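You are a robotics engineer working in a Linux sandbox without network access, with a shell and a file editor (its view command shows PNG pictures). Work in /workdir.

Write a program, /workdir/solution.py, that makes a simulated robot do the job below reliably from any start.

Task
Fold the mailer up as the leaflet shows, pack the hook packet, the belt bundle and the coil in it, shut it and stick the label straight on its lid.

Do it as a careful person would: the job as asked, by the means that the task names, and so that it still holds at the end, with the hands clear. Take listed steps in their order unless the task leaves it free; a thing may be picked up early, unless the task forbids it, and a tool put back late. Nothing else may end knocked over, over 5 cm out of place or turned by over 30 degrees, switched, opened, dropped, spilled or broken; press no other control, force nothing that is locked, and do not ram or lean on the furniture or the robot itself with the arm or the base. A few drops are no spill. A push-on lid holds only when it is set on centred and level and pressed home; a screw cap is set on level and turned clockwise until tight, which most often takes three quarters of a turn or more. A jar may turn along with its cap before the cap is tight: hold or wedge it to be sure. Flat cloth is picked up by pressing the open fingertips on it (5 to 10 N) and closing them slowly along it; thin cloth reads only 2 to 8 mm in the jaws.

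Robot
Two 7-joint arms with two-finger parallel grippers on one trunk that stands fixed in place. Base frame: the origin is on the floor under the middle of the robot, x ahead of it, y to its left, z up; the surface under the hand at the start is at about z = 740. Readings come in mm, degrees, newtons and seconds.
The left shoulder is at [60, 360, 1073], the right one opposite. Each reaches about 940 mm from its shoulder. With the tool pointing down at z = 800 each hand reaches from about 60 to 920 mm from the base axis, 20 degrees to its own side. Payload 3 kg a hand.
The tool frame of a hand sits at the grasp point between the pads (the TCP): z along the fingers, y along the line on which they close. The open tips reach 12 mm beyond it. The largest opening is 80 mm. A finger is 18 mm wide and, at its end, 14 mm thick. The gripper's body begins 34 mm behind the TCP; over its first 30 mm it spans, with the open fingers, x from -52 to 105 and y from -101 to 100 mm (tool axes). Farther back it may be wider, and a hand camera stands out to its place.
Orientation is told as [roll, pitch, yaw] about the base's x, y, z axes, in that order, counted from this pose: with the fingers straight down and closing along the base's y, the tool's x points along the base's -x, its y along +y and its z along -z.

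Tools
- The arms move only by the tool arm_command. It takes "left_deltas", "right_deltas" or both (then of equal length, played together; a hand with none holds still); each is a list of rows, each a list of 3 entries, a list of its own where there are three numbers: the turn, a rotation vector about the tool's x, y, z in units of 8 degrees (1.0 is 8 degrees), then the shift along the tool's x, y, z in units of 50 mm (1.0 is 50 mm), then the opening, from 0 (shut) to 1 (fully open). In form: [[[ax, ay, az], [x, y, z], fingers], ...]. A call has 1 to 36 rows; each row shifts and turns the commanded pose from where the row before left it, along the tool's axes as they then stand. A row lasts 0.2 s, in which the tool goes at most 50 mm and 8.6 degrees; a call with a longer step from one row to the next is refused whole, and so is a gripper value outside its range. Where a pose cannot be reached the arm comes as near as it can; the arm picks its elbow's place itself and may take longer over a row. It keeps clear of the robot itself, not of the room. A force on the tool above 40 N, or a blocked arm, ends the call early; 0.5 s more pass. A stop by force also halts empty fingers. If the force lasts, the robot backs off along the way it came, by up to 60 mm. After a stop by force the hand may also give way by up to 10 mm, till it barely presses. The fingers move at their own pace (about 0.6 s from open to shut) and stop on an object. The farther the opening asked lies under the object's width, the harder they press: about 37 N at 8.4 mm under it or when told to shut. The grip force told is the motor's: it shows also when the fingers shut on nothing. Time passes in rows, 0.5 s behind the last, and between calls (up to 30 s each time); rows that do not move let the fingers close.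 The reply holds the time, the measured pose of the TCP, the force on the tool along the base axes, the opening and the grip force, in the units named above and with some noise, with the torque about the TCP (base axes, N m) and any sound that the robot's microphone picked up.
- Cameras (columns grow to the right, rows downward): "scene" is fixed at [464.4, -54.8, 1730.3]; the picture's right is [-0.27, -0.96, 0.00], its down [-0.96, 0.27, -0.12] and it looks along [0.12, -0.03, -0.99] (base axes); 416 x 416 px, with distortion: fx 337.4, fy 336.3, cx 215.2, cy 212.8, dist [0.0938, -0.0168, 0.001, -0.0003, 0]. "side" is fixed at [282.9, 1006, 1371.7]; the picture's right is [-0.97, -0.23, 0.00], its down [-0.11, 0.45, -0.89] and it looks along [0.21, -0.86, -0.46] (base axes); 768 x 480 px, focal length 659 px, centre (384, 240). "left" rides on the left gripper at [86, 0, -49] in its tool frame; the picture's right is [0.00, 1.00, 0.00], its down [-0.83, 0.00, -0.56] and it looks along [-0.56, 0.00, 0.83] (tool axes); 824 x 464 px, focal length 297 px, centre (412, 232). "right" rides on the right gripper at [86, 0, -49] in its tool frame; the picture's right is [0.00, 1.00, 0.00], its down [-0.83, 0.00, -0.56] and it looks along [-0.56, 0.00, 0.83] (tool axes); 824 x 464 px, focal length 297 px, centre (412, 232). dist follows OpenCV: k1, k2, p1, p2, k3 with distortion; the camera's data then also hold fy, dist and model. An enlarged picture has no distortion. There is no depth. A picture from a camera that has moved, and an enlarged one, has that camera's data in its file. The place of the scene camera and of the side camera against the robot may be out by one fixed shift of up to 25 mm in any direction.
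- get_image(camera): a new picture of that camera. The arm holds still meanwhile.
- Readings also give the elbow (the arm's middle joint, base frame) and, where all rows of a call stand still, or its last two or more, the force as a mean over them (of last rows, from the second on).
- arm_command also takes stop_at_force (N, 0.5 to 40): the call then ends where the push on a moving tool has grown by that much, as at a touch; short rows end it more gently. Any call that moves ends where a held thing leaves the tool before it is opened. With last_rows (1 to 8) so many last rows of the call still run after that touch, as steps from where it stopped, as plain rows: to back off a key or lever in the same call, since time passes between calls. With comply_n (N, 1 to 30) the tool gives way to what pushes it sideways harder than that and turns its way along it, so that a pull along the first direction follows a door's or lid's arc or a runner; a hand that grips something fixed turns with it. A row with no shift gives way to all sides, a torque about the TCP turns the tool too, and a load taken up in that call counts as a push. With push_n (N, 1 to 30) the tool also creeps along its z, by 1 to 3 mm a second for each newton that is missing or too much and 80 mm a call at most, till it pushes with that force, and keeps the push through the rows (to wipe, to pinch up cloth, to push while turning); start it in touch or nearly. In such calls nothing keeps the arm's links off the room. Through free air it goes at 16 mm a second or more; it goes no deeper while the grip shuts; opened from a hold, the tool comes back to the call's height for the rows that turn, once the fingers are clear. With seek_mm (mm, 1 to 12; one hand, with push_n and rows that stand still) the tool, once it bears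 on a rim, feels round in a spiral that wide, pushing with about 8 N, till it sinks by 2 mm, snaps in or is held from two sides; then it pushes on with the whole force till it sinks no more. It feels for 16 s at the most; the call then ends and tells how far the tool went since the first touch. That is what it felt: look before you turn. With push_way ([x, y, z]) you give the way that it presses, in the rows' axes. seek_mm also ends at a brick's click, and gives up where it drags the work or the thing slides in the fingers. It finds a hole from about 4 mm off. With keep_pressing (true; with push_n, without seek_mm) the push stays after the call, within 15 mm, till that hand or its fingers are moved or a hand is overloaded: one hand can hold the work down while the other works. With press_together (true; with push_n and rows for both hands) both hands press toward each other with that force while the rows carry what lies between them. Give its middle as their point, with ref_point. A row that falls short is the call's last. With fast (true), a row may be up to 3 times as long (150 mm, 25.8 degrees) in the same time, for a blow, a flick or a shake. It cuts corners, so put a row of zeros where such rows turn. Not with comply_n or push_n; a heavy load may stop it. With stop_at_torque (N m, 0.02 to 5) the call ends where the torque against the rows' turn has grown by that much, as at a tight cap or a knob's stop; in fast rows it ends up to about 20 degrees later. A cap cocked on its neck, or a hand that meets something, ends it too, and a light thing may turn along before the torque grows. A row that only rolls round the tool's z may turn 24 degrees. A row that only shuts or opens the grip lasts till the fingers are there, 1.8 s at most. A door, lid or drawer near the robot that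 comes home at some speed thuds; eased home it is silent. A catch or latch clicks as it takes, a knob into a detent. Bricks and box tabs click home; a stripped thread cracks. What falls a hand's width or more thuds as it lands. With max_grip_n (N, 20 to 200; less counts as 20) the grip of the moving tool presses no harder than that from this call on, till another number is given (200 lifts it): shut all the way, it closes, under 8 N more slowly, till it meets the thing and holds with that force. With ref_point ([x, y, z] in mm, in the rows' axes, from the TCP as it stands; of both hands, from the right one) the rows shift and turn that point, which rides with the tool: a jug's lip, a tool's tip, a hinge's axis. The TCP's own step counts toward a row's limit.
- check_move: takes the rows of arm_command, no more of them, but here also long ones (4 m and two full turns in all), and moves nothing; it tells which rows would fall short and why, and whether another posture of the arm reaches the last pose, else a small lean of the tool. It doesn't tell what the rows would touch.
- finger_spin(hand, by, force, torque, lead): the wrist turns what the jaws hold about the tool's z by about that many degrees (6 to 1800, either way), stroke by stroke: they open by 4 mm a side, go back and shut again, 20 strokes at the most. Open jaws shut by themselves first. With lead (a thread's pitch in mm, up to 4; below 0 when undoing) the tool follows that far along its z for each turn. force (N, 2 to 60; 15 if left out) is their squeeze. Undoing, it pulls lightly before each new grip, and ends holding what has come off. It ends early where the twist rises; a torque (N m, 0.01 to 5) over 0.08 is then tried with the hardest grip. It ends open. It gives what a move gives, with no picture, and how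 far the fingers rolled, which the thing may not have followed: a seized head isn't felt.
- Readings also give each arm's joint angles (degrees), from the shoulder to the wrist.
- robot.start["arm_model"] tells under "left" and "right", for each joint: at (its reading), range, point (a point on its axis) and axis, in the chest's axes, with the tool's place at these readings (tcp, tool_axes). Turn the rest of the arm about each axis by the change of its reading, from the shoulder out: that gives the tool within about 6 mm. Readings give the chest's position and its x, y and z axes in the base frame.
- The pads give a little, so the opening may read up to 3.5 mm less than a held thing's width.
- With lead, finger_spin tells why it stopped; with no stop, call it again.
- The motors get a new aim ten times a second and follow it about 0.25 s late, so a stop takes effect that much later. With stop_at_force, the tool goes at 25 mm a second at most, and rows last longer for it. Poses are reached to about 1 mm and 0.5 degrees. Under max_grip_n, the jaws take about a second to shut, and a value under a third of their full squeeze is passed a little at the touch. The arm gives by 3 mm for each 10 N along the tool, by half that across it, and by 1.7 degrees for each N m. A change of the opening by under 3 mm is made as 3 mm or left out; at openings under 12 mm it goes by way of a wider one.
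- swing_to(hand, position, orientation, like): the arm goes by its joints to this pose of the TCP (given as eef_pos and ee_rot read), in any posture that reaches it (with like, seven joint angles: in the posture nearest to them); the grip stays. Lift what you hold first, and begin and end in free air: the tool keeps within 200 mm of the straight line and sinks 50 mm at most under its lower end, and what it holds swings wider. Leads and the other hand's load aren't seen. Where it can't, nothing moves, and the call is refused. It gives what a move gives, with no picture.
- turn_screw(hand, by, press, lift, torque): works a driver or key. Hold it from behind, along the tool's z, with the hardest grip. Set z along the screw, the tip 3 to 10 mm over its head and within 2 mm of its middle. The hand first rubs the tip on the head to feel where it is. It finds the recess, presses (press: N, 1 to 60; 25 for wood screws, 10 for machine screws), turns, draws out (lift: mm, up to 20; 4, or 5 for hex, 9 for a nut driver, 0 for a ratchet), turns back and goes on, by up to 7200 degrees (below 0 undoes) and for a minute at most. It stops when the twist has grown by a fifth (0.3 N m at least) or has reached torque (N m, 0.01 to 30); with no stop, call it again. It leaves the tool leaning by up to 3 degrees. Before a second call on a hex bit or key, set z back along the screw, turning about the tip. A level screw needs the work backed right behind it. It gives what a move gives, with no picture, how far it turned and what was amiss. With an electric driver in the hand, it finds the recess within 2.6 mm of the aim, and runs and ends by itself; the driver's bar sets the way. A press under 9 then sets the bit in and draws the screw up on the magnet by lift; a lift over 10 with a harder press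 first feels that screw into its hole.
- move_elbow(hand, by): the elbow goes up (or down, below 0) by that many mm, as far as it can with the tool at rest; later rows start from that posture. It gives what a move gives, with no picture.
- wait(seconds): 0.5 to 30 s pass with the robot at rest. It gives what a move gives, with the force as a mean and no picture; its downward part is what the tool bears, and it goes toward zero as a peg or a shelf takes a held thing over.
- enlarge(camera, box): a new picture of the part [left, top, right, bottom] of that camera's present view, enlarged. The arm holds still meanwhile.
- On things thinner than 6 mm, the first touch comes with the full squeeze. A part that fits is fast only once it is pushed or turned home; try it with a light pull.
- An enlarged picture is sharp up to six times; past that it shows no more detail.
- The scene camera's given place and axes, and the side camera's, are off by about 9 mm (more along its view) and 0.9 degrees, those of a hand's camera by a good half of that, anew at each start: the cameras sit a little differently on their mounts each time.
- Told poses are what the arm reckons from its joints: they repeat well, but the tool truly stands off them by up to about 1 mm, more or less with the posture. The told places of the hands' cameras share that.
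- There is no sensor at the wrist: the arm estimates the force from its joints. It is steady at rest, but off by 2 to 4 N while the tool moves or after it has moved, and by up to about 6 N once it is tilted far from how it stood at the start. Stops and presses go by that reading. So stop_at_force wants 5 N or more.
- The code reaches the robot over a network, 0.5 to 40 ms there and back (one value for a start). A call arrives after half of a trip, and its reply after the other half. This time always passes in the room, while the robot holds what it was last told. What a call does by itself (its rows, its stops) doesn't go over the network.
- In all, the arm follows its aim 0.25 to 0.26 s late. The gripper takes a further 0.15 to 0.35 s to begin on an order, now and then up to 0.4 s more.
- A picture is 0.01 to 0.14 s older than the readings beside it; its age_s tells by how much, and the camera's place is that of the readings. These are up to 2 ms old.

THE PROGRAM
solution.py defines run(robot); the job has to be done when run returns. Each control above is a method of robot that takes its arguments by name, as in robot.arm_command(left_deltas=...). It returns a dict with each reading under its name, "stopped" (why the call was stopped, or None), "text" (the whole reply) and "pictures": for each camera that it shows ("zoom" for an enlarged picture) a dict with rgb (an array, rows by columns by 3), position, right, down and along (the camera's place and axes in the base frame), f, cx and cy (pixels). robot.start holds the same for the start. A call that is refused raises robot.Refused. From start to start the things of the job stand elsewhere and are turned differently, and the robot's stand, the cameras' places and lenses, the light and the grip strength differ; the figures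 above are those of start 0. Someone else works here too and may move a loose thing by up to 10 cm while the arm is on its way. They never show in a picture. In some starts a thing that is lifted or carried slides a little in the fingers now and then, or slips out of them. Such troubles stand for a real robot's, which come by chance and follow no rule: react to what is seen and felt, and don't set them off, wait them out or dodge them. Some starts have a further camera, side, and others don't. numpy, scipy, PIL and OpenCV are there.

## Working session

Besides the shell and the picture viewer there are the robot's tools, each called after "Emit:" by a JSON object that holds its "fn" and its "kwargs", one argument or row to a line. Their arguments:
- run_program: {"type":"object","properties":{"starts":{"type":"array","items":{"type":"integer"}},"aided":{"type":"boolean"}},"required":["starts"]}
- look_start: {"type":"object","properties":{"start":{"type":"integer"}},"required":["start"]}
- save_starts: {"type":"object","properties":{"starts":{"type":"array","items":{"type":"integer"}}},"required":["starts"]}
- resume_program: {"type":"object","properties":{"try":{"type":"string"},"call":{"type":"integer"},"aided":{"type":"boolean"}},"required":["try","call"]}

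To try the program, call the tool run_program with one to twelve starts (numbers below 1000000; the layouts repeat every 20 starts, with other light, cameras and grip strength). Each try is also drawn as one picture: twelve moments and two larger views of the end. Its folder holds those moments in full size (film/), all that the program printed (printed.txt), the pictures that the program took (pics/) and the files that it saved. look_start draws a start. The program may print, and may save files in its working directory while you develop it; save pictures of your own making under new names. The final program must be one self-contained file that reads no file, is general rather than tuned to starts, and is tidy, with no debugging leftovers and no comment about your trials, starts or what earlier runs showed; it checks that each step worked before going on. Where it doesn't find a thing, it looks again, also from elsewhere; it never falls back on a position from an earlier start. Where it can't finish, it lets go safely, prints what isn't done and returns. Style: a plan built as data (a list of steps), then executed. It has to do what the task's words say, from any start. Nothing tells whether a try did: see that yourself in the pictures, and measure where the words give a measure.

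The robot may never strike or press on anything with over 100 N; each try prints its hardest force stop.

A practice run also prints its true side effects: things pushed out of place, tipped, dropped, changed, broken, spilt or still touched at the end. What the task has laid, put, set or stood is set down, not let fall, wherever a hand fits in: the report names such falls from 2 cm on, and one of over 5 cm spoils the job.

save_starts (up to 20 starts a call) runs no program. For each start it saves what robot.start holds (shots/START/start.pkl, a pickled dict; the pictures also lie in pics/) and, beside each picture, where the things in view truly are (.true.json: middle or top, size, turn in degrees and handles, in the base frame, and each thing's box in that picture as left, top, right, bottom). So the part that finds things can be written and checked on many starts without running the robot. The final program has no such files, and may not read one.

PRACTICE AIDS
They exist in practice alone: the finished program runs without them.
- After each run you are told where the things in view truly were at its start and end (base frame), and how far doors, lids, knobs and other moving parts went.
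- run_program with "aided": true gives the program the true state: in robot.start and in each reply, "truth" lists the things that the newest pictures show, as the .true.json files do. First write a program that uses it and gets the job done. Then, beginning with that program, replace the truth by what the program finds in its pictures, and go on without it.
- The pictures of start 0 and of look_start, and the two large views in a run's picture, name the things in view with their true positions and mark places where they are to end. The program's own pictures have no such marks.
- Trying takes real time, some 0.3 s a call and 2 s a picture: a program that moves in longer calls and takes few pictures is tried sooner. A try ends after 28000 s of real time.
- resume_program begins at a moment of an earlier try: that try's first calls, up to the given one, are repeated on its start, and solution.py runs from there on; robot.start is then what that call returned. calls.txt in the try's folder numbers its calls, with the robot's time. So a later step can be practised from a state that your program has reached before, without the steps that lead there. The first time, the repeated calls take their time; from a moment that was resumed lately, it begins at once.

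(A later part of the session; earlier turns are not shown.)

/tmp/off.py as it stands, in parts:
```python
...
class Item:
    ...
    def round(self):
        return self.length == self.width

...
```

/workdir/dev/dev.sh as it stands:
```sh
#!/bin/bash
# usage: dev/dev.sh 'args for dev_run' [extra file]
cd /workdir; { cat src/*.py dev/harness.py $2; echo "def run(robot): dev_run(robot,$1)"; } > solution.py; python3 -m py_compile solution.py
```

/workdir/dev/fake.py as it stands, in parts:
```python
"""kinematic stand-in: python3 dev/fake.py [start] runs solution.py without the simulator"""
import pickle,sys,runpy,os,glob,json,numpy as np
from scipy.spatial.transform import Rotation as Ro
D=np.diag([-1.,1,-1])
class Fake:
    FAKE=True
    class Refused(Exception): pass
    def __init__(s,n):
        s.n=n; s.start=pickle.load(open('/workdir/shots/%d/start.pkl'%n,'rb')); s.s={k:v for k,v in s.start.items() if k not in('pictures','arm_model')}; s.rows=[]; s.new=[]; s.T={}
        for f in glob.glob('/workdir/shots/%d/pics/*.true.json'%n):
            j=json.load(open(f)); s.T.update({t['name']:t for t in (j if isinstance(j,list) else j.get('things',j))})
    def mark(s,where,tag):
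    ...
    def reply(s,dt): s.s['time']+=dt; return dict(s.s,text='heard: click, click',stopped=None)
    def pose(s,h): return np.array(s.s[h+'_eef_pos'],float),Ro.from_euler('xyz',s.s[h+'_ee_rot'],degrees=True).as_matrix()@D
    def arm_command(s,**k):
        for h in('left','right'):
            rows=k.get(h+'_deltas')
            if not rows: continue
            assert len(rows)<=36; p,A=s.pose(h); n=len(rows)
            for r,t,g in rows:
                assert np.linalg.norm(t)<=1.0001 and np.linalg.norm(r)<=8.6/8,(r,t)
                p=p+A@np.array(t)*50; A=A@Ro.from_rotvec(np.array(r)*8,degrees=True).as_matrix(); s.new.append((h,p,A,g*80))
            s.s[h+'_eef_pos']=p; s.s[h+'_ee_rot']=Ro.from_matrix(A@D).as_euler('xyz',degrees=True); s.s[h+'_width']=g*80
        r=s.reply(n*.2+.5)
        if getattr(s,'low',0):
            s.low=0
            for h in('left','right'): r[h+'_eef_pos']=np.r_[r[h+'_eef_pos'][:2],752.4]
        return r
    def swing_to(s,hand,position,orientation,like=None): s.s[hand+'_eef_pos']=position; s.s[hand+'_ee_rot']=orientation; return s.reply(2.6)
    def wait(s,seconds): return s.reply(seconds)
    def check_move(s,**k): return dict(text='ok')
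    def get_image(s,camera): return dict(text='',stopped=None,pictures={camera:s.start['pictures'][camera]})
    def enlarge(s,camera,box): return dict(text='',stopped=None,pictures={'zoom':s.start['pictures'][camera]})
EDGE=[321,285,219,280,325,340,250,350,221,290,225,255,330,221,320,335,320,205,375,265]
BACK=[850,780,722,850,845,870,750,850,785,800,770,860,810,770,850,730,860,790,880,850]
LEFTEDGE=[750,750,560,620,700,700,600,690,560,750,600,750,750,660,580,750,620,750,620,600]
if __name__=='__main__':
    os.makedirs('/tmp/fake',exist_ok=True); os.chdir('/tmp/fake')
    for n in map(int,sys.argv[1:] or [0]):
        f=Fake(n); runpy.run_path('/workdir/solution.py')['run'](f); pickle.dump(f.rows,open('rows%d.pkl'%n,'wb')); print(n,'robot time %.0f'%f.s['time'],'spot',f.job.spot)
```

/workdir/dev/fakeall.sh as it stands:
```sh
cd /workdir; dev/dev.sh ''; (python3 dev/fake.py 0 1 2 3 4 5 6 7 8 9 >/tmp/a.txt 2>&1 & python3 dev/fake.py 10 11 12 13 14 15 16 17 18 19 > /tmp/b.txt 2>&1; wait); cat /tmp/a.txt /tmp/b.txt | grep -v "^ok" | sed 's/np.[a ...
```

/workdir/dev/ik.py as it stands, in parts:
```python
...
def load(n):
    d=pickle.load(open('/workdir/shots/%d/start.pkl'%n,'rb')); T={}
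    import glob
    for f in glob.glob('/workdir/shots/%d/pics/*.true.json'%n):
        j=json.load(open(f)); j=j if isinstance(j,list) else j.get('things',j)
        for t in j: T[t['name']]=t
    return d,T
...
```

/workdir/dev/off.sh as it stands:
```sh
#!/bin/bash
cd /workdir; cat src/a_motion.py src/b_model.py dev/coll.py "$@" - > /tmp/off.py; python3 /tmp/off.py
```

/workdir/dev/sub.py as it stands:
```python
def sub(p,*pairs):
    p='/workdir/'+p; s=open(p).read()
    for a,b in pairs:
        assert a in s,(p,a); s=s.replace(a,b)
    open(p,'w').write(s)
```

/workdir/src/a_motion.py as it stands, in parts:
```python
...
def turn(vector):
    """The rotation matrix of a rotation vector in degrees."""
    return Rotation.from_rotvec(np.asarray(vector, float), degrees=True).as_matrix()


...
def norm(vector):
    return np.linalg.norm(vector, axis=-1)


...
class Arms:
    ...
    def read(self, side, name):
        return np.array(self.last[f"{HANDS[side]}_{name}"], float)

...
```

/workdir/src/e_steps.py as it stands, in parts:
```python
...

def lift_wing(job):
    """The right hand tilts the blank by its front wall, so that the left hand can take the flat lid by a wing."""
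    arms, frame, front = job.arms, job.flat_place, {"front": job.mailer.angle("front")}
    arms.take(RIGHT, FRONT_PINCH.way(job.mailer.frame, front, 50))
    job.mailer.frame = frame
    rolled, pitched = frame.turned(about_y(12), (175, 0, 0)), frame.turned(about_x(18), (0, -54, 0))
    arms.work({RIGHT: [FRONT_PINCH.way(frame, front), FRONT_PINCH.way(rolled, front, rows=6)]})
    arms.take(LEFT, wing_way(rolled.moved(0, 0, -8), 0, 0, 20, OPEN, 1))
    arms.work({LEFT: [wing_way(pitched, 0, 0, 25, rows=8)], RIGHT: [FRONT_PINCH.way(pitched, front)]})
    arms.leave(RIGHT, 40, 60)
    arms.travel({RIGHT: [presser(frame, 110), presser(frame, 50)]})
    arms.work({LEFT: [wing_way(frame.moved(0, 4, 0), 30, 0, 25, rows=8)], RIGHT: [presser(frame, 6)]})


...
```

View /workdir/dev/t.png

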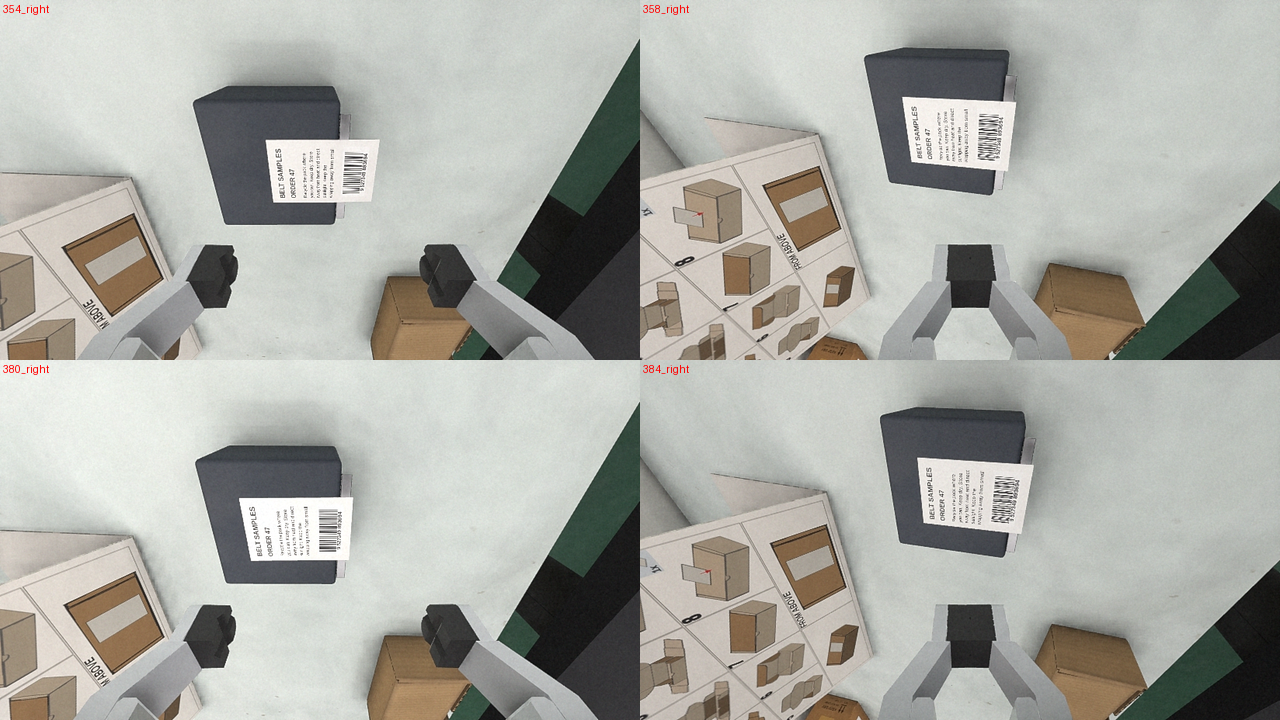

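```bash
cd /workdir; cat > dev/mv.py <<'E'
import pickle
def moves(run):
    f=open('/workdir/runs/%s/moves.pkl'%run,'rb'); out=[]
    while True:
        try: out.append(pickle.load(f))
        except EOFError: return out
E
python3 - <<'E'
import sys; sys.path.insert(0,'dev'); from mv import *; import numpy as np
d=pickle.load(open('/workdir/shots/0/start.pkl','rb')); print({k:np.round(v,2).tolist() for k,v in d['arm_model']['right'].items()})
for m in moves('076_start8'):
    if 58<m['n']<90 and 'right_deltas' in m['args']: r=m['reply']; print(m['n'],m['where'],np.round(r['right_eef_pos']).tolist(),np.round(r['right_ee_rot']).tolist(),np.round(r['right_joint angles']).astype(int).tolist(),np.round(r['right_elbow']).tolist())
E
dev/off.sh dev/ik.py <<'E'
for n in range(20):
    d,T=load(n); t=T['label']; print(n,t['centre'][:2],t['yaw'],end='; ')
E
```

```text
0 [618.0, -351.0] -90.0; 1 [628.0, -425.0] -108.0; 2 [527.0, -330.0] -123.0; 3 [572.0, -390.0] -60.0; 4 [683.0, -401.0] -91.0; 5 [549.0, -457.0] -66.0; 6 [484.0, -450.0] -63.0; 7 [710.0, -361.0] -85.0; 8 [393.0, -500.0] -114.0; 9 [460.0, -316.0] -93.0; 10 [561.0, -391.0] -116.0; 11 [586.0, -205.0] -79.0; 12 [487.0, -352.0] -81.0; 13 [577.0, -378.0] -102.0; 14 [431.0, -437.0] -127.0; 15 [587.0, -323.0] -126.0; 16 [498.0, -383.0] -110.0; 17 [619.0, -325.0] -67.0; 18 [538.0, -451.0] -99.0; 19 [535.0, -510.0] -81.0; Traceback (most recent call last):
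  File "<stdin>", line 2, in <module>
    return _wrapfunc(a, 'round', decimals=decimals, out=out)
    return _wrapit(obj, method, *args, **kwds)
    result = getattr(arr, method)(*args, **kwds)
numpy._core._exceptions._UFuncOutputCastingError: Cannot cast ufunc 'multiply' output from dtype('float64') to dtype('bool') with casting rule 'same_kind'
```

```bash
cd /workdir; python3 - <<'E'
import sys; sys.path.insert(0,'dev'); from mv import *; import numpy as np
d=pickle.load(open('/workdir/shots/0/start.pkl','rb')); m=d['arm_model']['right']; print(m['range'],m['at'])
I=lambda v:str(np.round(v).astype(int).tolist()).replace(' ','')
for m in moves('076_start8'):
    if 58<m['n']<90 and 'right_deltas' in m['args']: r=m['reply']; print(m['n'],m['where'],I(r['right_eef_pos']),I(r['right_ee_rot']),I(r['right_joint angles']),I(r['right_elbow']))
for s in (0,2,11):
  for m in moves('076_start%d'%s):
    if 'lift_wing' in m['where'] and 'right_deltas' in m['args']: r=m['reply']; print(I(r['right_joint angles']),end=' ')
  print()
E
```

```text
[[-164.0, 164.0], [-99.0, 99.0], [-164.0, 164.0], [6.0, 174.0], [-164.0, 164.0], [-33.0, 179.0], [-209.0, 119.0]] [10.24, -14.9, 9.33, 139.62, 2.82, 55.07, 17.97]
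59 lift_front:1160/fold_front [246,-38,766] [-10,0,90] [24,22,26,151,-83,17,39] [215,-253,1340]
60 lift_front:1161/fold_front [250,-38,754] [-10,0,90] [24,24,25,150,-86,17,41] [226,-248,1331]
61 lift_front:1163/fold_front [249,-38,810] [-20,0,90] [26,10,29,156,-81,21,43] [155,-269,1372]
62 lift_front:1165/fold_front [380,-36,824] [-48,0,90] [28,16,24,147,-111,44,63] [183,-256,1357]
63 lift_front:1166/fold_front [390,-36,815] [-48,0,90] [28,18,23,146,-113,44,64] [195,-252,1350]
64 lift_front:1167/fold_front [365,-36,787] [-48,0,90] [30,22,24,146,-114,49,68] [207,-235,1336]
66 fold_front:1183 [463,-37,791] [38,0,90] [-10,51,46,107,-15,69,-46] [348,-349,1227]
68 fold_front:1185 [414,-36,802] [-10,0,90] [11,23,26,140,-56,19,-2] [240,-288,1336]
69 leave:320/fold_front [414,-36,802] [-10,0,90] [11,23,26,140,-56,19,-2] [240,-289,1336]
70 leave:321/fold_front [402,-36,871] [-10,0,90] [2,9,39,146,-34,22,-18] [172,-304,1374]
71 views:855/look [519,-225,1047] [0,-14,90] [-11,-12,22,136,23,55,-92] [73,-331,1398]
75 take:310/lift_wing [404,-58,800] [-17,0,90] [-98,-23,145,151,-2,-1,-38] [134,-183,1337]
76 take:311/lift_wing [404,-58,800] [-17,0,90] [-98,-23,145,151,-2,-1,-38] [134,-184,1338]
77 lift_wing:1204/fold_back [407,-52,828] [-17,-12,90] [-122,-16,163,155,-6,-11,-39] [166,-233,1355]
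80 lift_wing:1206/fold_back [389,-36,793] [-35,0,90] [-72,-41,135,152,22,-16,-38] [36,-104,1274]
81 leave:320/lift_wing [389,-36,793] [-35,0,90] [-71,-41,134,152,22,-15,-38] [33,-103,1273]
82 leave:321/lift_wing [355,-36,841] [-35,0,90] [-50,-36,119,158,26,-7,-40] [-24,-146,1305]
83 lift_wing:1208/fold_back [478,-215,803] [0,0,90] [-115,-22,141,145,38,22,-98] [183,-221,1342]
84 lift_wing:1209/fold_back [479,-215,760] [0,0,90] [-118,-30,147,141,54,20,-109] [204,-188,1310]
85 fold_back:1220 [479,-215,755] [0,0,90] [-117,-32,146,140,57,21,-112] [204,-179,1304]
86 bear_down:305/fold_back [479,-215,755] [0,0,90] [-117,-32,146,140,57,21,-112] [205,-179,1303]
[15,23,24,139,-74,20,17] [15,23,24,139,-74,20,17] [13,20,21,140,-87,6,29] [26,24,23,138,-103,34,52] [26,24,23,138,-103,34,52] [26,13,26,145,-92,32,46] [-8,20,26,144,-25,20,-49] [-1,27,18,142,-33,14,-43] 
[40,31,17,124,-51,26,9] [40,30,17,124,-51,26,9] [40,30,17,124,-51,26,9] [40,25,13,130,-58,12,19] [59,30,6,123,-75,33,41] [59,30,6,123,-75,33,41] [59,22,9,128,-68,37,37] [21,21,17,140,-16,21,-37] [21,21,17,140,-16,21,-37] [21,21,17,140,-17,21,-37] [26,28,11,138,-20,16,-35] 
[50,31,8,122,-43,25,4] [50,31,8,122,-43,25,4] [49,27,5,127,-47,10,9] [71,33,-9,119,-66,28,34] [71,33,-9,119,-66,28,34] [72,25,-6,124,-62,32,31] [72,25,-6,124,-62,33,31] [72,25,-6,124,-62,33,31] [32,23,8,134,-9,23,-43] [33,30,6,133,-11,17,-41] 
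```

```bash
cd /workdir; cat > dev/emu.py <<'E'
import sys; sys.path.insert(0,'/workdir/dev'); from mv import *
D0=pickle.load(open('/workdir/shots/0/start.pkl','rb')); AM=D0['arm_model']
def rod(ax,d):
    K=np.array([[0,-ax[2],ax[1]],[ax[2],0,-ax[0]],[-ax[1],ax[0],0]]); return np.eye(3)+np.sin(d)*K+(1-np.cos(d))*K@K
class Arm:
    def __init__(s,h,model=None,chest=(0.1,0.1,1073)):
        m=(model or AM)[h]; s.P=np.array(m['point'],float); s.A=np.array(m['axis'],float); s.A/=norm(s.A)[:,None]; s.at=np.radians(m['at']); s.lo,s.hi=np.radians(m['range']).T; s.tcp=np.array(m['tcp']); s.ax=np.array(m['tool_axes']).T; s.c=np.array(chest,float)
    def fk(s,q):
        Rr=np.eye(3); t=s.c.copy(); P=np.empty((7,3)); A=np.empty((7,3))
        for i in range(7):
            P[i]=Rr@s.P[i]+t; A[i]=Rr@s.A[i]; r=rod(s.A[i],q[i]-s.at[i]); t=t+Rr@(s.P[i]-r@s.P[i]); Rr=Rr@r
        return Rr@s.tcp+t,Rr@s.ax,P,A
    def err(s,q,p,ax):
        p0,a0,P,A=s.fk(q); M=ax@a0.T; w=.5*np.array([M[2,1]-M[1,2],M[0,2]-M[2,0],M[1,0]-M[0,1]])
        return np.r_[(p-p0)/1000,w],np.c_[np.cross(A,p0-P)/1000,A].T
    def step(s,q,p,ax,W=np.ones(7),k=0,rest=None,lam=1e-4,it=4):
        for i in range(it):
            e,J=s.err(q,p,ax); Jw=J*W; G=(Jw.T@np.linalg.inv(Jw@Jw.T+lam*np.eye(6)))*W[:,None]; d=G@e
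            if k and i==0: z=k*(rest-q); d+=z-G@J@z
            q=np.clip(q+d,s.lo,s.hi)
        return q
def samples(run):
    out=[]; M=moves(run)
    for a,b in zip(M,M[1:]):
        if b['name']!='arm_command' or b['reply']['stopped']: continue
        for h,s in(('left',-1),('right',1)):
            rows=b['args'].get(h+'_deltas')
            if not rows or len(rows)<5: continue
            q0,q1=np.radians(a['reply'][h+'_joint angles']),np.radians(b['reply'][h+'_joint angles'])
            if abs(q1-q0).max()>.3: out.append((h,q0,q1,rows,b['where'],b['n']))
    return out
def play(arm,q,rows,**k):
    p,ax,_,_=arm.fk(q)
    for r,t,g in rows:
        for half in(0,1):
            p2=p+ax@np.array(t)*50*(half+1)/2; a2=ax@turn(np.array(r)*8*(half+1)/2); q=arm.step(q,p2,a2,**k)
        p,ax=p2,a2
    return q
E
dev/off.sh dev/emu.py <<'E'
import time
d=pickle.load(open('/workdir/shots/0/start.pkl','rb')); ARM={h:Arm(h) for h in('left','right')}
S=samples('076_start0')[::2]; print(len(S))
for name,k in [('plain',{}),('rest.02',dict(k=.02,rest=np.radians([0,-10,0,135,0,55,-45]))),('mid.02',dict(k=.02,rest=np.radians([0,0,0,90,0,73,-45]))),('mid.1',dict(k=.1,rest=np.radians([0,0,0,90,0,73,-45])))]:
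    t=time.time(); e=np.array([norm(ARM[h].fk(play(ARM[h],q0,rows,it=2,**k))[2][3]-ARM[h].fk(q1)[2][3]) for h,q0,q1,rows,w,n in S]); print(name,np.percentile(e,[25,50,75,90,100]).round(),time.time()-t)
E
```

```text
64
plain [  1.   1.   3.   5. 231.] 2.689225435256958
rest.02 [  5.  11.  25.  48. 233.] 2.7766525745391846
mid.02 [  4.  11.  23.  48. 233.] 2.9963457584381104
mid.1 [ 10.  24.  43.  78. 279.] 2.7272982597351074
```

```bash
cd /workdir; dev/off.sh dev/emu.py <<'E'
I=lambda v:str(np.round(np.degrees(v)).astype(int).tolist()).replace(' ','')
for s in (0,2,8,11):
    d=pickle.load(open('/workdir/shots/%d/start.pkl'%s,'rb')); ARM={h:Arm(h,d['arm_model'],d['chest position']) for h in('left','right')}
    S=samples('076_start%d'%s); bad=0
    for h,q0,q1,rows,w,n in S:
        q=play(ARM[h],q0,rows,it=2); e=norm(ARM[h].fk(q)[2][3]-ARM[h].fk(q1)[2][3])
        if e>25 or abs(q-q1).max()>.6: bad+=1; print(s,n,w,h[0],'%.0f'%e,I(q0),'real',I(q1),'emu',I(q))
    print(s,bad,'of',len(S))
E
```

```text
0 110 push_ear:1301/fold_ears l 29 [-28,5,47,150,-1,25,20] real [-20,28,31,135,-116,18,118] emu [-8,26,20,134,-119,14,119]
0 122 take:310/hold_front l 231 [38,-14,-29,137,9,53,-85] real [75,23,-27,140,131,7,-170] emu [164,-36,-125,154,51,-33,-111]
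0 134 push_ear:1301/fold_ears r 55 [-6,8,32,146,-3,25,29] real [-8,29,28,132,-110,20,119] emu [14,26,5,130,-110,11,119]
0 145 take:310/hold_front l 224 [38,-14,-28,137,9,53,-85] real [75,23,-27,141,130,7,-170] emu [164,-35,-126,154,50,-33,-110]
0 161 roll_side:1333/fold_side r 44 [27,17,-9,145,64,25,-42] real [31,22,4,135,-3,23,37] emu [51,23,-14,135,14,24,25]
0 5 of 127
2 111 push_ear:1301/fold_ears l 231 [-50,0,52,155,8,25,-5] real [-42,28,34,136,-135,12,118] emu [44,38,-49,149,-43,-33,52]
2 1 of 100
8 75 take:310/lift_wing r 210 [-11,-12,22,136,23,55,-92] real [-98,-23,145,151,-2,-1,-38] emu [-13,28,48,142,-87,29,21]
8 121 push_ear:1301/fold_ears l 186 [19,5,5,149,6,26,18] real [72,43,-56,141,-53,-25,88] emu [12,25,4,131,-116,9,119]
8 2 of 121
11 119 push_ear:1304/fold_ears l 47 [-22,42,42,116,132,-33,-127] real [-27,25,30,120,163,-33,-166] emu [-45,31,53,122,142,-33,-146]
11 1 of 98
```

```bash
cd /workdir; cat dev/reach.py | head -20; python3 - <<'E'
import sys; sys.path.insert(0,'dev')
from sub import sub
sub('dev/fake.py',
("D=np.diag([-1.,1,-1])\n","""D=np.diag([-1.,1,-1])
norm=lambda v: np.linalg.norm(v,axis=-1); turn=lambda v: Ro.from_rotvec(np.asarray(v,float),degrees=True).as_matrix()
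exec(open('/workdir/dev/emu.py').read())
"""),
("s.rows=[]; s.new=[]; s.T={}\n","s.rows=[]; s.new=[]; s.T={}\n        s.arm={h:Arm(h,s.start['arm_model'],s.start['chest position']) for h in('left','right')}; s.q={h:np.radians(s.start[h+'_joint angles']) for h in s.arm}\n"),
("s.new.append((h,p,A,g*80))","s.q[h]=s.arm[h].step(s.q[h],p,A,it=4); s.new.append((h,p,A,g*80,np.degrees(s.q[h]),s.arm[h].fk(s.q[h])[2],norm(s.arm[h].err(s.q[h],p,A)[0])*1000,s.s['time']+.2*len(s.new)%(.2*n)))"),
("s.s[h+'_width']=g*80\n","s.s[h+'_width']=g*80; s.s[h+'_joint angles']=np.degrees(s.q[h])\n"),
("like=None): s.s[hand+'_eef_pos']=position; s.s[hand+'_ee_rot']=orientation; return s.reply(2.6)","""like=None):
        s.s[hand+'_eef_pos']=position; s.s[hand+'_ee_rot']=orientation; q=np.radians(like); p,A=s.pose(hand); a=s.arm[hand]; p0,A0=a.fk(q)[:2]; r=Ro.from_matrix(A@A0.T).as_rotvec(degrees=True)
        if abs(r[2])>120:
            q[6]+=np.radians(-np.sign(r[2])*-0); 
        best=None
        for q7 in np.radians([-170,-90,0,90]):
            q=np.radians(like); q[6]=q7; p0,A0=a.fk(q)[:2]; r=Ro.from_matrix(A@A0.T).as_rotvec(degrees=True)
            if norm(r)>130: continue
            for k in np.linspace(.1,1,10): q=a.step(q,p0+k*(p-p0),turn(k*r)@A0,it=2)
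            for k in range(25): q=a.step(q,p,A,k=.5,rest=np.radians(like),it=2)
            c=norm(q-np.radians(like))+norm(a.err(q,p,A)[0])*100
            if best is None or c<best[0]: best=(c,q)
        s.q[hand]=best[1]; s.s[hand+'_joint angles']=np.degrees(best[1]); return s.reply(2.6)"""))
E
cat > dev/reach.py <<'E'
import pickle,sys,numpy as np,collections,re
lo,hi=np.array([[-164,164],[-99,99],[-164,164],[6,174],[-164,164],[-33,179],[-209,119]]).T
N=[int(a) for a in sys.argv[1:]] or range(20); T=collections.OrderedDict()
for n in N:
    for tag,where,h,p,A,g,q,P,e,t,m in pickle.load(open('/tmp/fake/rows%d.pkl'%n,'rb')):
        k=(tag,h[0],where.split('/')[0].split(':')[0] if not where.startswith(('take','leave','bear')) else re.sub(r':\d+','',where)); d=T.setdefault(k,{}).setdefault(n,dict(j6=99,e=0,lim=set(),z=9999))
        d['j6']=min(d['j6'],q[5]); d['e']=max(d['e'],e); d['lim']|=set(np.nonzero((q<lo+1)|(q>hi-1))[0]+1); d['z']=min(d['z'],P[3][2])
for k,D in T.items():
    j=sorted((round(d['j6']),n) for n,d in D.items()); bad=['%d:%.0f%s'%(n,d['e'],''.join('j%d'%i for i in d['lim'])) for n,d in D.items() if d['e']>2.5]
    lim=collections.Counter(i for d in D.values() for i in d['lim'])
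    if j[0][0]<12 or bad or lim: print(k[0][-16:],*k[1:],'j6 %d(%d) med %d n<10:%d'%(*j[0],j[len(j)//2][0],sum(a<10 for a,_ in j)),'lim' if lim else '',*['j%d*%d'%i for i in lim.items()],'| err' if bad else '',*bad[:6])
E
time bash dev/fakeall.sh 2>&1 | tail -n +2 | cut -c1-170
```

```text
import pickle,sys,numpy as np
from collections import defaultdict
for n in range(20):
    rows=pickle.load(open('/tmp/fake/rows%d.pkl'%n,'rb')); bad={}
    for tag,where,h,p,A,g,m in rows:
        S=np.array([60,360 if h=='left' else -360,1073]); F=p-207*A[:,2]; r=S-F; al=r@A[:,2]; ra=np.linalg.norm(r-al*A[:,2]); d=np.hypot(al,ra-88); far=np.hypot(al,ra-88)
        k=(where.split(':')[0]+'/'+where.split('/')[-1] if '/' in where else where,h[0])
        if d<215: bad[k]=min(bad.get(k,999),round(d))
        if far>690: bad[k]=max(bad.get(k,0),round(far))
    print(n,' '.join('%s%s=%d'%(k[1].upper(),k[0],v) for k,v in bad.items()))
ose things aside l pick j6 -7(15) med 4 n<10:16 lim j4*1 | err 13:6j4
ose things aside l clear_the_way j6 -2(4) med 1 n<10:17 lim j4*1 
ose things aside l leave/clear_the_way j6 -2(4) med 1 n<10:17  
the bench's edge l slide_blank j6 -5(14) med 3 n<10:17  | err 3:5
the bench's edge r slide_blank j6 -7(8) med 6 n<10:12  
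he front wall up l lift_front j6 -2(2) med 16 n<10:5  
he front wall up r lift_front j6 -20(13) med 15 n<10:3  
he front wall up r fold_front j6 -20(13) med 17 n<10:3 lim j3*1 | err 17:7j3
the back wall up r take/lift_wing j6 5(10) med 21 n<10:1  
the back wall up r lift_wing j6 -13(10) med 6 n<10:16 lim j3*1 | err 10:373j3
the back wall up r leave/lift_wing j6 -12(10) med 25 n<10:2  
the back wall up r fold_back j6 8(15) med 14 n<10:3  
the left ears in r take/hold_front j6 -18(7) med -8 n<10:20  
the left ears in r hold_front j6 -33(13) med -7 n<10:20 lim j6*1 | err 10:10 13:43j6
the left ears in l push_ear j6 -31(16) med 1 n<10:20 lim j7*16 | err 0:168j7 1:147j7 2:36j7 3:117j7 4:167j7 5:69j7
the left ears in r leave/fold_ears j6 -33(13) med 12 n<10:9 lim j6*1 | err 13:85j6
the left ears in r views j6 -33(13) med 20 n<10:1 lim j6*1 j7*1 | err 13:778j6j7
he right ears in l take/hold_front j6 -6(1) med -1 n<10:18  
he right ears in l hold_front j6 -33(7) med -1 n<10:16 lim j6*1 | err 7:62j6 10:7
he right ears in r push_ear j6 -27(7) med 0 n<10:18 lim j7*10 | err 0:169j7 3:196j7 6:109j7 10:209j7 13:174j7 14:142j7
he right ears in l leave/fold_ears j6 -33(7) med 12 n<10:2 lim j6*1 | err 7:81j6
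he right ears in l views j6 -33(7) med 22 n<10:1 lim j6*1 j7*1 | err 7:781j6j7
k the right wall l take/hold_front j6 -6(7) med 1 n<10:17  
k the right wall l hold_front j6 -33(7) med 2 n<10:14 lim j6*1 | err 7:62j6
k the right wall r roll_side j6 10(2) med 18 n<10:0  
k the right wall l roll_side j6 -33(7) med 12 n<10:4 lim j6*1 | err 7:17j6
k the right wall l fold_side j6 -33(7) med 12 n<10:4 lim j6*1 | err 7:12j6
k the right wall l leave/fold_side j6 -33(7) med 12 n<10:4 lim j6*1 | err 7:79j6
k the right wall l views j6 -33(7) med 22 n<10:1 lim j6*1 j7*1 | err 7:781j6j7
ck the left wall r take/hold_front j6 -20(3) med -9 n<10:20  | err 8:16
ck the left wall r hold_front j6 -11(7) med -6 n<10:20  
ck the left wall r roll_side j6 -1(6) med 10 n<10:10  
ck the left wall l fold_side j6 10(2) med 15 n<10:0  
ck the left wall r fold_side j6 8(6) med 12 n<10:4  
ck the left wall r leave/fold_side j6 8(6) med 12 n<10:4  
 the belt bundle l pick j6 -3(13) med 10 n<10:10  
 the belt bundle l pack j6 3(13) med 12 n<10:8  
pack the coil l pick j6 -14(15) med 13 n<10:7 lim j4*1 | err 15:9j4
pack the coil l pack j6 -2(15) med 13 n<10:7 lim j4*1 
 the hook packet l pick j6 -11(8) med 12 n<10:8 lim j4*1 | err 8:106j4
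 the hook packet l pack j6 -2(8) med 13 n<10:6 lim j4*1 | err 8:68j4
the left wing in r take/hold_front j6 -12(5) med -4 n<10:20  
the left wing in r hold_front j6 -7(3) med -4 n<10:20  
the left wing in r leave/fold_wing j6 3(2) med 9 n<10:13  
he right wing in l take/hold_side j6 -27(11) med -19 n<10:20 lim j7*1 | err 7:258j7
he right wing in l hold_side j6 -27(11) med -19 n<10:19 lim j7*1 | err 7:21j7
he right wing in l leave/fold_wing j6 -27(11) med -19 n<10:19 lim j7*1 | err 7:11j7
he right wing in l views j6 -16(11) med -9 n<10:19  
ld the tuck flap l take/hold_side j6 -27(11) med -19 n<10:20  
ld the tuck flap l hold_side j6 -27(11) med -19 n<10:20  
ld the tuck flap r fold_flap j6 -24(8) med 14 n<10:5  
ld the tuck flap l leave/fold_flap j6 -27(11) med -19 n<10:20  
ld the tuck flap l views j6 -16(11) med -9 n<10:20  
shut the lid l take/hold_side j6 -27(11) med -19 n<10:20  
shut the lid l hold_side j6 -27(11) med -19 n<10:20  
shut the lid r shut_lid j6 -21(19) med 4 n<10:14  
shut the lid l leave/shut_lid j6 -27(11) med -19 n<10:20  
shut the lid l shut_lid j6 -15(11) med -8 n<10:20 lim j4*1 | err 11:17j4
ick the label on r peel_label j6 -7(8) med 9 n<10:11 lim j4*1 
ick the label on r lay_label j6 -17(18) med 5 n<10:16 lim j3*3 j4*1 | err 8:92j3j4 14:42j3 18:42j3
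real	4m0.657s
user	7m36.286s
sys	0m2.085s
```

```bash
cd /workdir; cat > dev/swv.py <<'E'
import pickle,sys,numpy as np,collections,re
from scipy.spatial.transform import Rotation as Ro
norm=lambda v: np.linalg.norm(v,axis=-1); turn=lambda v: Ro.from_rotvec(np.asarray(v,float),degrees=True).as_matrix()
exec(open('/workdir/dev/emu.py').read()); ARM={h:Arm(h) for h in('left','right')}
I=lambda v:str(np.round(v).astype(int).tolist()).replace(' ','')
def swivel(h,q):
    P=ARM[h].fk(q)[2]; a=P[5]-P[1]; a/=norm(a); up=np.array([0,0,1.])-a[2]*a; up/=norm(up); out=np.cross(up,a)*(1 if h=='left' else -1); e=P[3]-P[1]
    return np.degrees(np.arctan2(e@out,e@up))
def solve(h,p,A,sw):
    a=ARM[h]; best=None
    for q7 in (-170,-90,0,90):
        q=np.radians([0,15,0,120,0,45,q7]); p0,A0=a.fk(q)[:2]; r=Ro.from_matrix(A@A0.T).as_rotvec(degrees=True)
        if best is None or norm(r)<best[0]: best=(norm(r),q,p0,A0,r)
    _,q,p0,A0,r=best
    for k in np.linspace(.1,1,10): q=a.step(q,p0+k*(p-p0),turn(k*r)@A0,it=2)
    for _ in range(120):
        s=swivel(h,q)
        if abs(s-sw)<1: break
        n=np.linalg.svd(a.err(q,p,A)[1])[2][-1]; g=(swivel(h,q+1e-3*n)-s)/1e-3; q=a.step(q+n*np.clip((sw-s)/g,-.15,.15),p,A,it=2)
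    return q
def episodes(n):
    E=collections.OrderedDict(); last={}
    for tag,where,h,p,A,g,q,P,e,t,m in pickle.load(open('/tmp/fake/rows%d.pkl'%n,'rb')):
        if (tag,h) not in E: E[tag,h]=[last[h]] if h in last else []
        last[h]=(p,A,where); E[tag,h].append(last[h])
    return E
def trial(h,ep,sw):
    a=ARM[h]; q=solve(h,*ep[0][:2],sw); j6=99; err=0; S=[]; at=''; marg=99
    for p,A,w in ep:
        q=a.step(q,p,A,it=2); err=max(err,norm(a.err(q,p,A)[0])*1000); S.append(swivel(h,q))
        if np.degrees(q[5])<j6: j6=np.degrees(q[5]); at=w
        marg=min(marg,np.degrees(np.minimum(q-a.lo,a.hi-q)[[0,1,2,4,6]]).min())
    return j6,err,marg,min(S),max(S),at
if __name__=='__main__':
    for n in map(int,sys.argv[1:]):
        for (tag,h),ep in episodes(n).items():
            if len(ep)<25 or tag.startswith('find'): continue
            R=[trial(h,ep,sw) for sw in (0,20,40,60)]
            print(n,'%16s'%tag[-16:],h[0],' | '.join('%3.0f%s%s(%d..%d)'%(j,'E' if e>5 else ' ','L' if m<3 else ' ',a,b) for j,e,m,a,b,w in R),R[2][-1].split(':')[0],flush=True)
E
(python3 dev/swv.py 0 > /tmp/s0.txt & python3 dev/swv.py 11 > /tmp/s1.txt; wait); cat /tmp/s0.txt /tmp/s1.txt
```

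```text
0 ose things aside l   4  (-6..4) |   9  (-28..19) |  14EL(8..39) |  36  (35..60) pick
0 the bench's edge l  -1  (-2..2) |   7E (-11..44) |  13EL(4..39) |  39  (38..60) slide_blank
0 the bench's edge r  12  (-3..3) |  18  (-13..20) |  23EL(15..40) |  41  (40..60) slide_blank
0 he front wall up l  14  (-2..1) |  19  (-22..20) |  29EL(7..52) |  31EL(27..60) lift_front
0 he front wall up r  13  (-4..28) | -13  (-56..20) | -14  (-49..40) |  35EL(25..79) fold_front
0 the back wall up r   1  (-3..4) |  -9  (-30..20) |  26EL(9..55) |  27EL(31..60) lift_wing
0 the back wall up l  54  (-2..5) |  51E (-35..20) |  13  (38..75) |  22  (58..87) fold_back
0 the left ears in r -13  (-1..10) |   4E (-21..20) | -33EL(2..61) |  27  (37..60) take
0 the left ears in l  -1EL(-13..15) | -23  (-29..20) | -24  (-17..47) |   6EL(5..60) push_ear
0 he right ears in l  -4  (-1..9) | -23EL(5..26) | -22EL(3..40) |  23  (36..60) take
0 he right ears in r  -1EL(-11..12) | -19  (-31..26) |   2EL(2..58) |  -0EL(9..60) hook_back_ear
0 k the right wall l  -4  (-1..9) | -23EL(5..27) | -22EL(3..40) |  20  (36..60) take
0 k the right wall r  18  (0..2) |  34  (-30..20) |  10EL(9..58) |   9EL(21..60) roll_side
0 ck the left wall r -13  (-1..13) |   4E (-21..30) | -33EL(2..61) |  21  (37..60) take
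0 ck the left wall l  15  (0..3) |  27E (-23..46) |  13EL(9..49) |  21  (23..61) roll_side
0  the belt bundle l   7  (-2..5) |  14  (-16..30) |  18EL(8..68) |  29  (34..71) pick
0    pack the coil l  13  (-7..6) |  29  (-40..20) |  18EL(9..71) |  33EL(28..71) pack
0  the hook packet l  13  (-6..5) |  28  (-39..20) |  20EL(10..66) |  31 L(27..67) pack
0 the left wing in r -13  (-1..10) |   4E (-21..27) | -33EL(2..63) |  27  (37..60) take
0 the left wing in l  50  (-1..10) |  50  (-23..21) |  25  (18..73) |  29  (44..88) fold_wing
0 he right wing in l -19  (-29..1) |   9EL(0..65) |   5EL(-4..40) |   6EL(-12..60) views
0 he right wing in r  50  (-1..7) |  50  (-20..19) |  24  (19..73) |  29  (46..90) fold_wing
0 ld the tuck flap l -19  (-29..1) |   9EL(0..65) |   5EL(-4..40) |   6EL(-12..60) views
0 ld the tuck flap r  14  (-3..5) | -22E (-41..41) |  26EL(6..41) |  34  (20..60) fold_flap
0     shut the lid l -19E (-29..3) |   9EL(0..72) |   7EL(-7..40) |   7EL(-12..60) shut_lid
0     shut the lid r  11  (-2..6) | -14  (-29..30) |  26EL(14..51) |  36EL(24..60) shut_lid
0 ick the label on r   7  (-5..14) | -14  (-40..25) | -15  (-49..39) |  41  (27..67) lay_label
11 ose things aside l  -2  (-15..6) |   1  (-14..19) |   6E (-13..39) |  13  (9..60) pick
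11 the bench's edge l   3  (-1..3) |  10  (-16..43) |  14E (2..45) |  34  (31..60) slide_blank
11 the bench's edge r   6  (-3..5) |   9  (-10..20) |  17EL(6..63) |  37EL(37..64) slide_blank
11 he front wall up l   2  (-5..8) |   1  (-5..20) |   7  (-20..40) |  11  (11..60) lift_front
11 he front wall up r  22  (-8..27) |   8  (-52..20) |  35EL(13..103) |  53EL(40..103) lift_front
11 the back wall up r  13  (-5..6) |  23  (1..23) |  29  (20..40) |  42  (37..60) lift_wing
11 the back wall up l  60  (-3..3) |  58E (-38..20) |  38  (34..69) |  46  (56..85) fold_back
11 the left ears in r   1  (0..14) |  10  (11..26) |  20  (21..40) |  38  (45..60) take
11 the left ears in l -29  (-3..8) |  -7E (-32..20) |  -6E (-20..39) |  -3EL(1..60) push_ear
11 he right ears in l   9  (0..3) | -16E (-22..21) | -16E (12..39) |  20  (39..60) take
11 he right ears in r   4  (-16..14) |  -6  (0..56) |  -8  (5..57) |  -8  (16..60) hook_back_ear
11 k the right wall l   9  (0..3) | -16E (-22..22) | -16E (12..39) |  20  (39..60) take
11 k the right wall r  13  (-3..8) |   5  (0..41) |  -0  (1..48) |  -2  (31..60) nudge_back
11 ck the left wall r   1  (0..22) |   6  (11..28) |  12  (21..40) |  28  (45..60) roll_side
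11 ck the left wall l   9  (-1..3) |  21  (-23..20) |  18  (-11..39) |  25  (16..62) fold_side
11  the belt bundle l  -0  (-3..8) |   7E (-15..47) |   7EL(-11..39) |  31  (39..78) pack
11    pack the coil l  12  (-5..8) |  23  (-30..20) |  18E (-12..39) |  34  (24..72) pack
11  the hook packet l  15  (-7..21) |  36E (-37..20) |  18  (-11..39) |  37  (33..74) pack
11 the left wing in r   1E (0..22) |  10  (11..38) |  16  (21..46) |  34  (45..60) hold_front
11 the left wing in l  49  (-2..10) |  50  (-20..20) |  35E (-27..58) |  34  (38..82) fold_wing
11 he right wing in l -27  (-24..1) |   1EL(-8..71) |   8EL(0..68) |  10EL(-6..67) take
11 he right wing in r  50  (-1..11) |  50  (-22..20) |  18  (22..79) |  24 L(47..92) fold_wing
11 ld the tuck flap l -27  (-24..1) |   1EL(-8..71) |   8EL(0..68) |  10EL(-6..67) take
11 ld the tuck flap r  18  (-6..7) | -13  (-43..20) |  37EL(20..53) |  44EL(25..60) fold_flap
11     shut the lid l -27E (-24..0) |   1EL(-8..77) |   8EL(0..74) |  10EL(-6..73) take
11     shut the lid r  14  (-5..8) |  -4  (-35..20) |  47EL(29..62) |  54EL(39..68) shut_lid
11 ick the label on r   9  (-4..16) |  -5  (-45..33) |  21EL(8..75) |  46EL(31..75) lay_label
```

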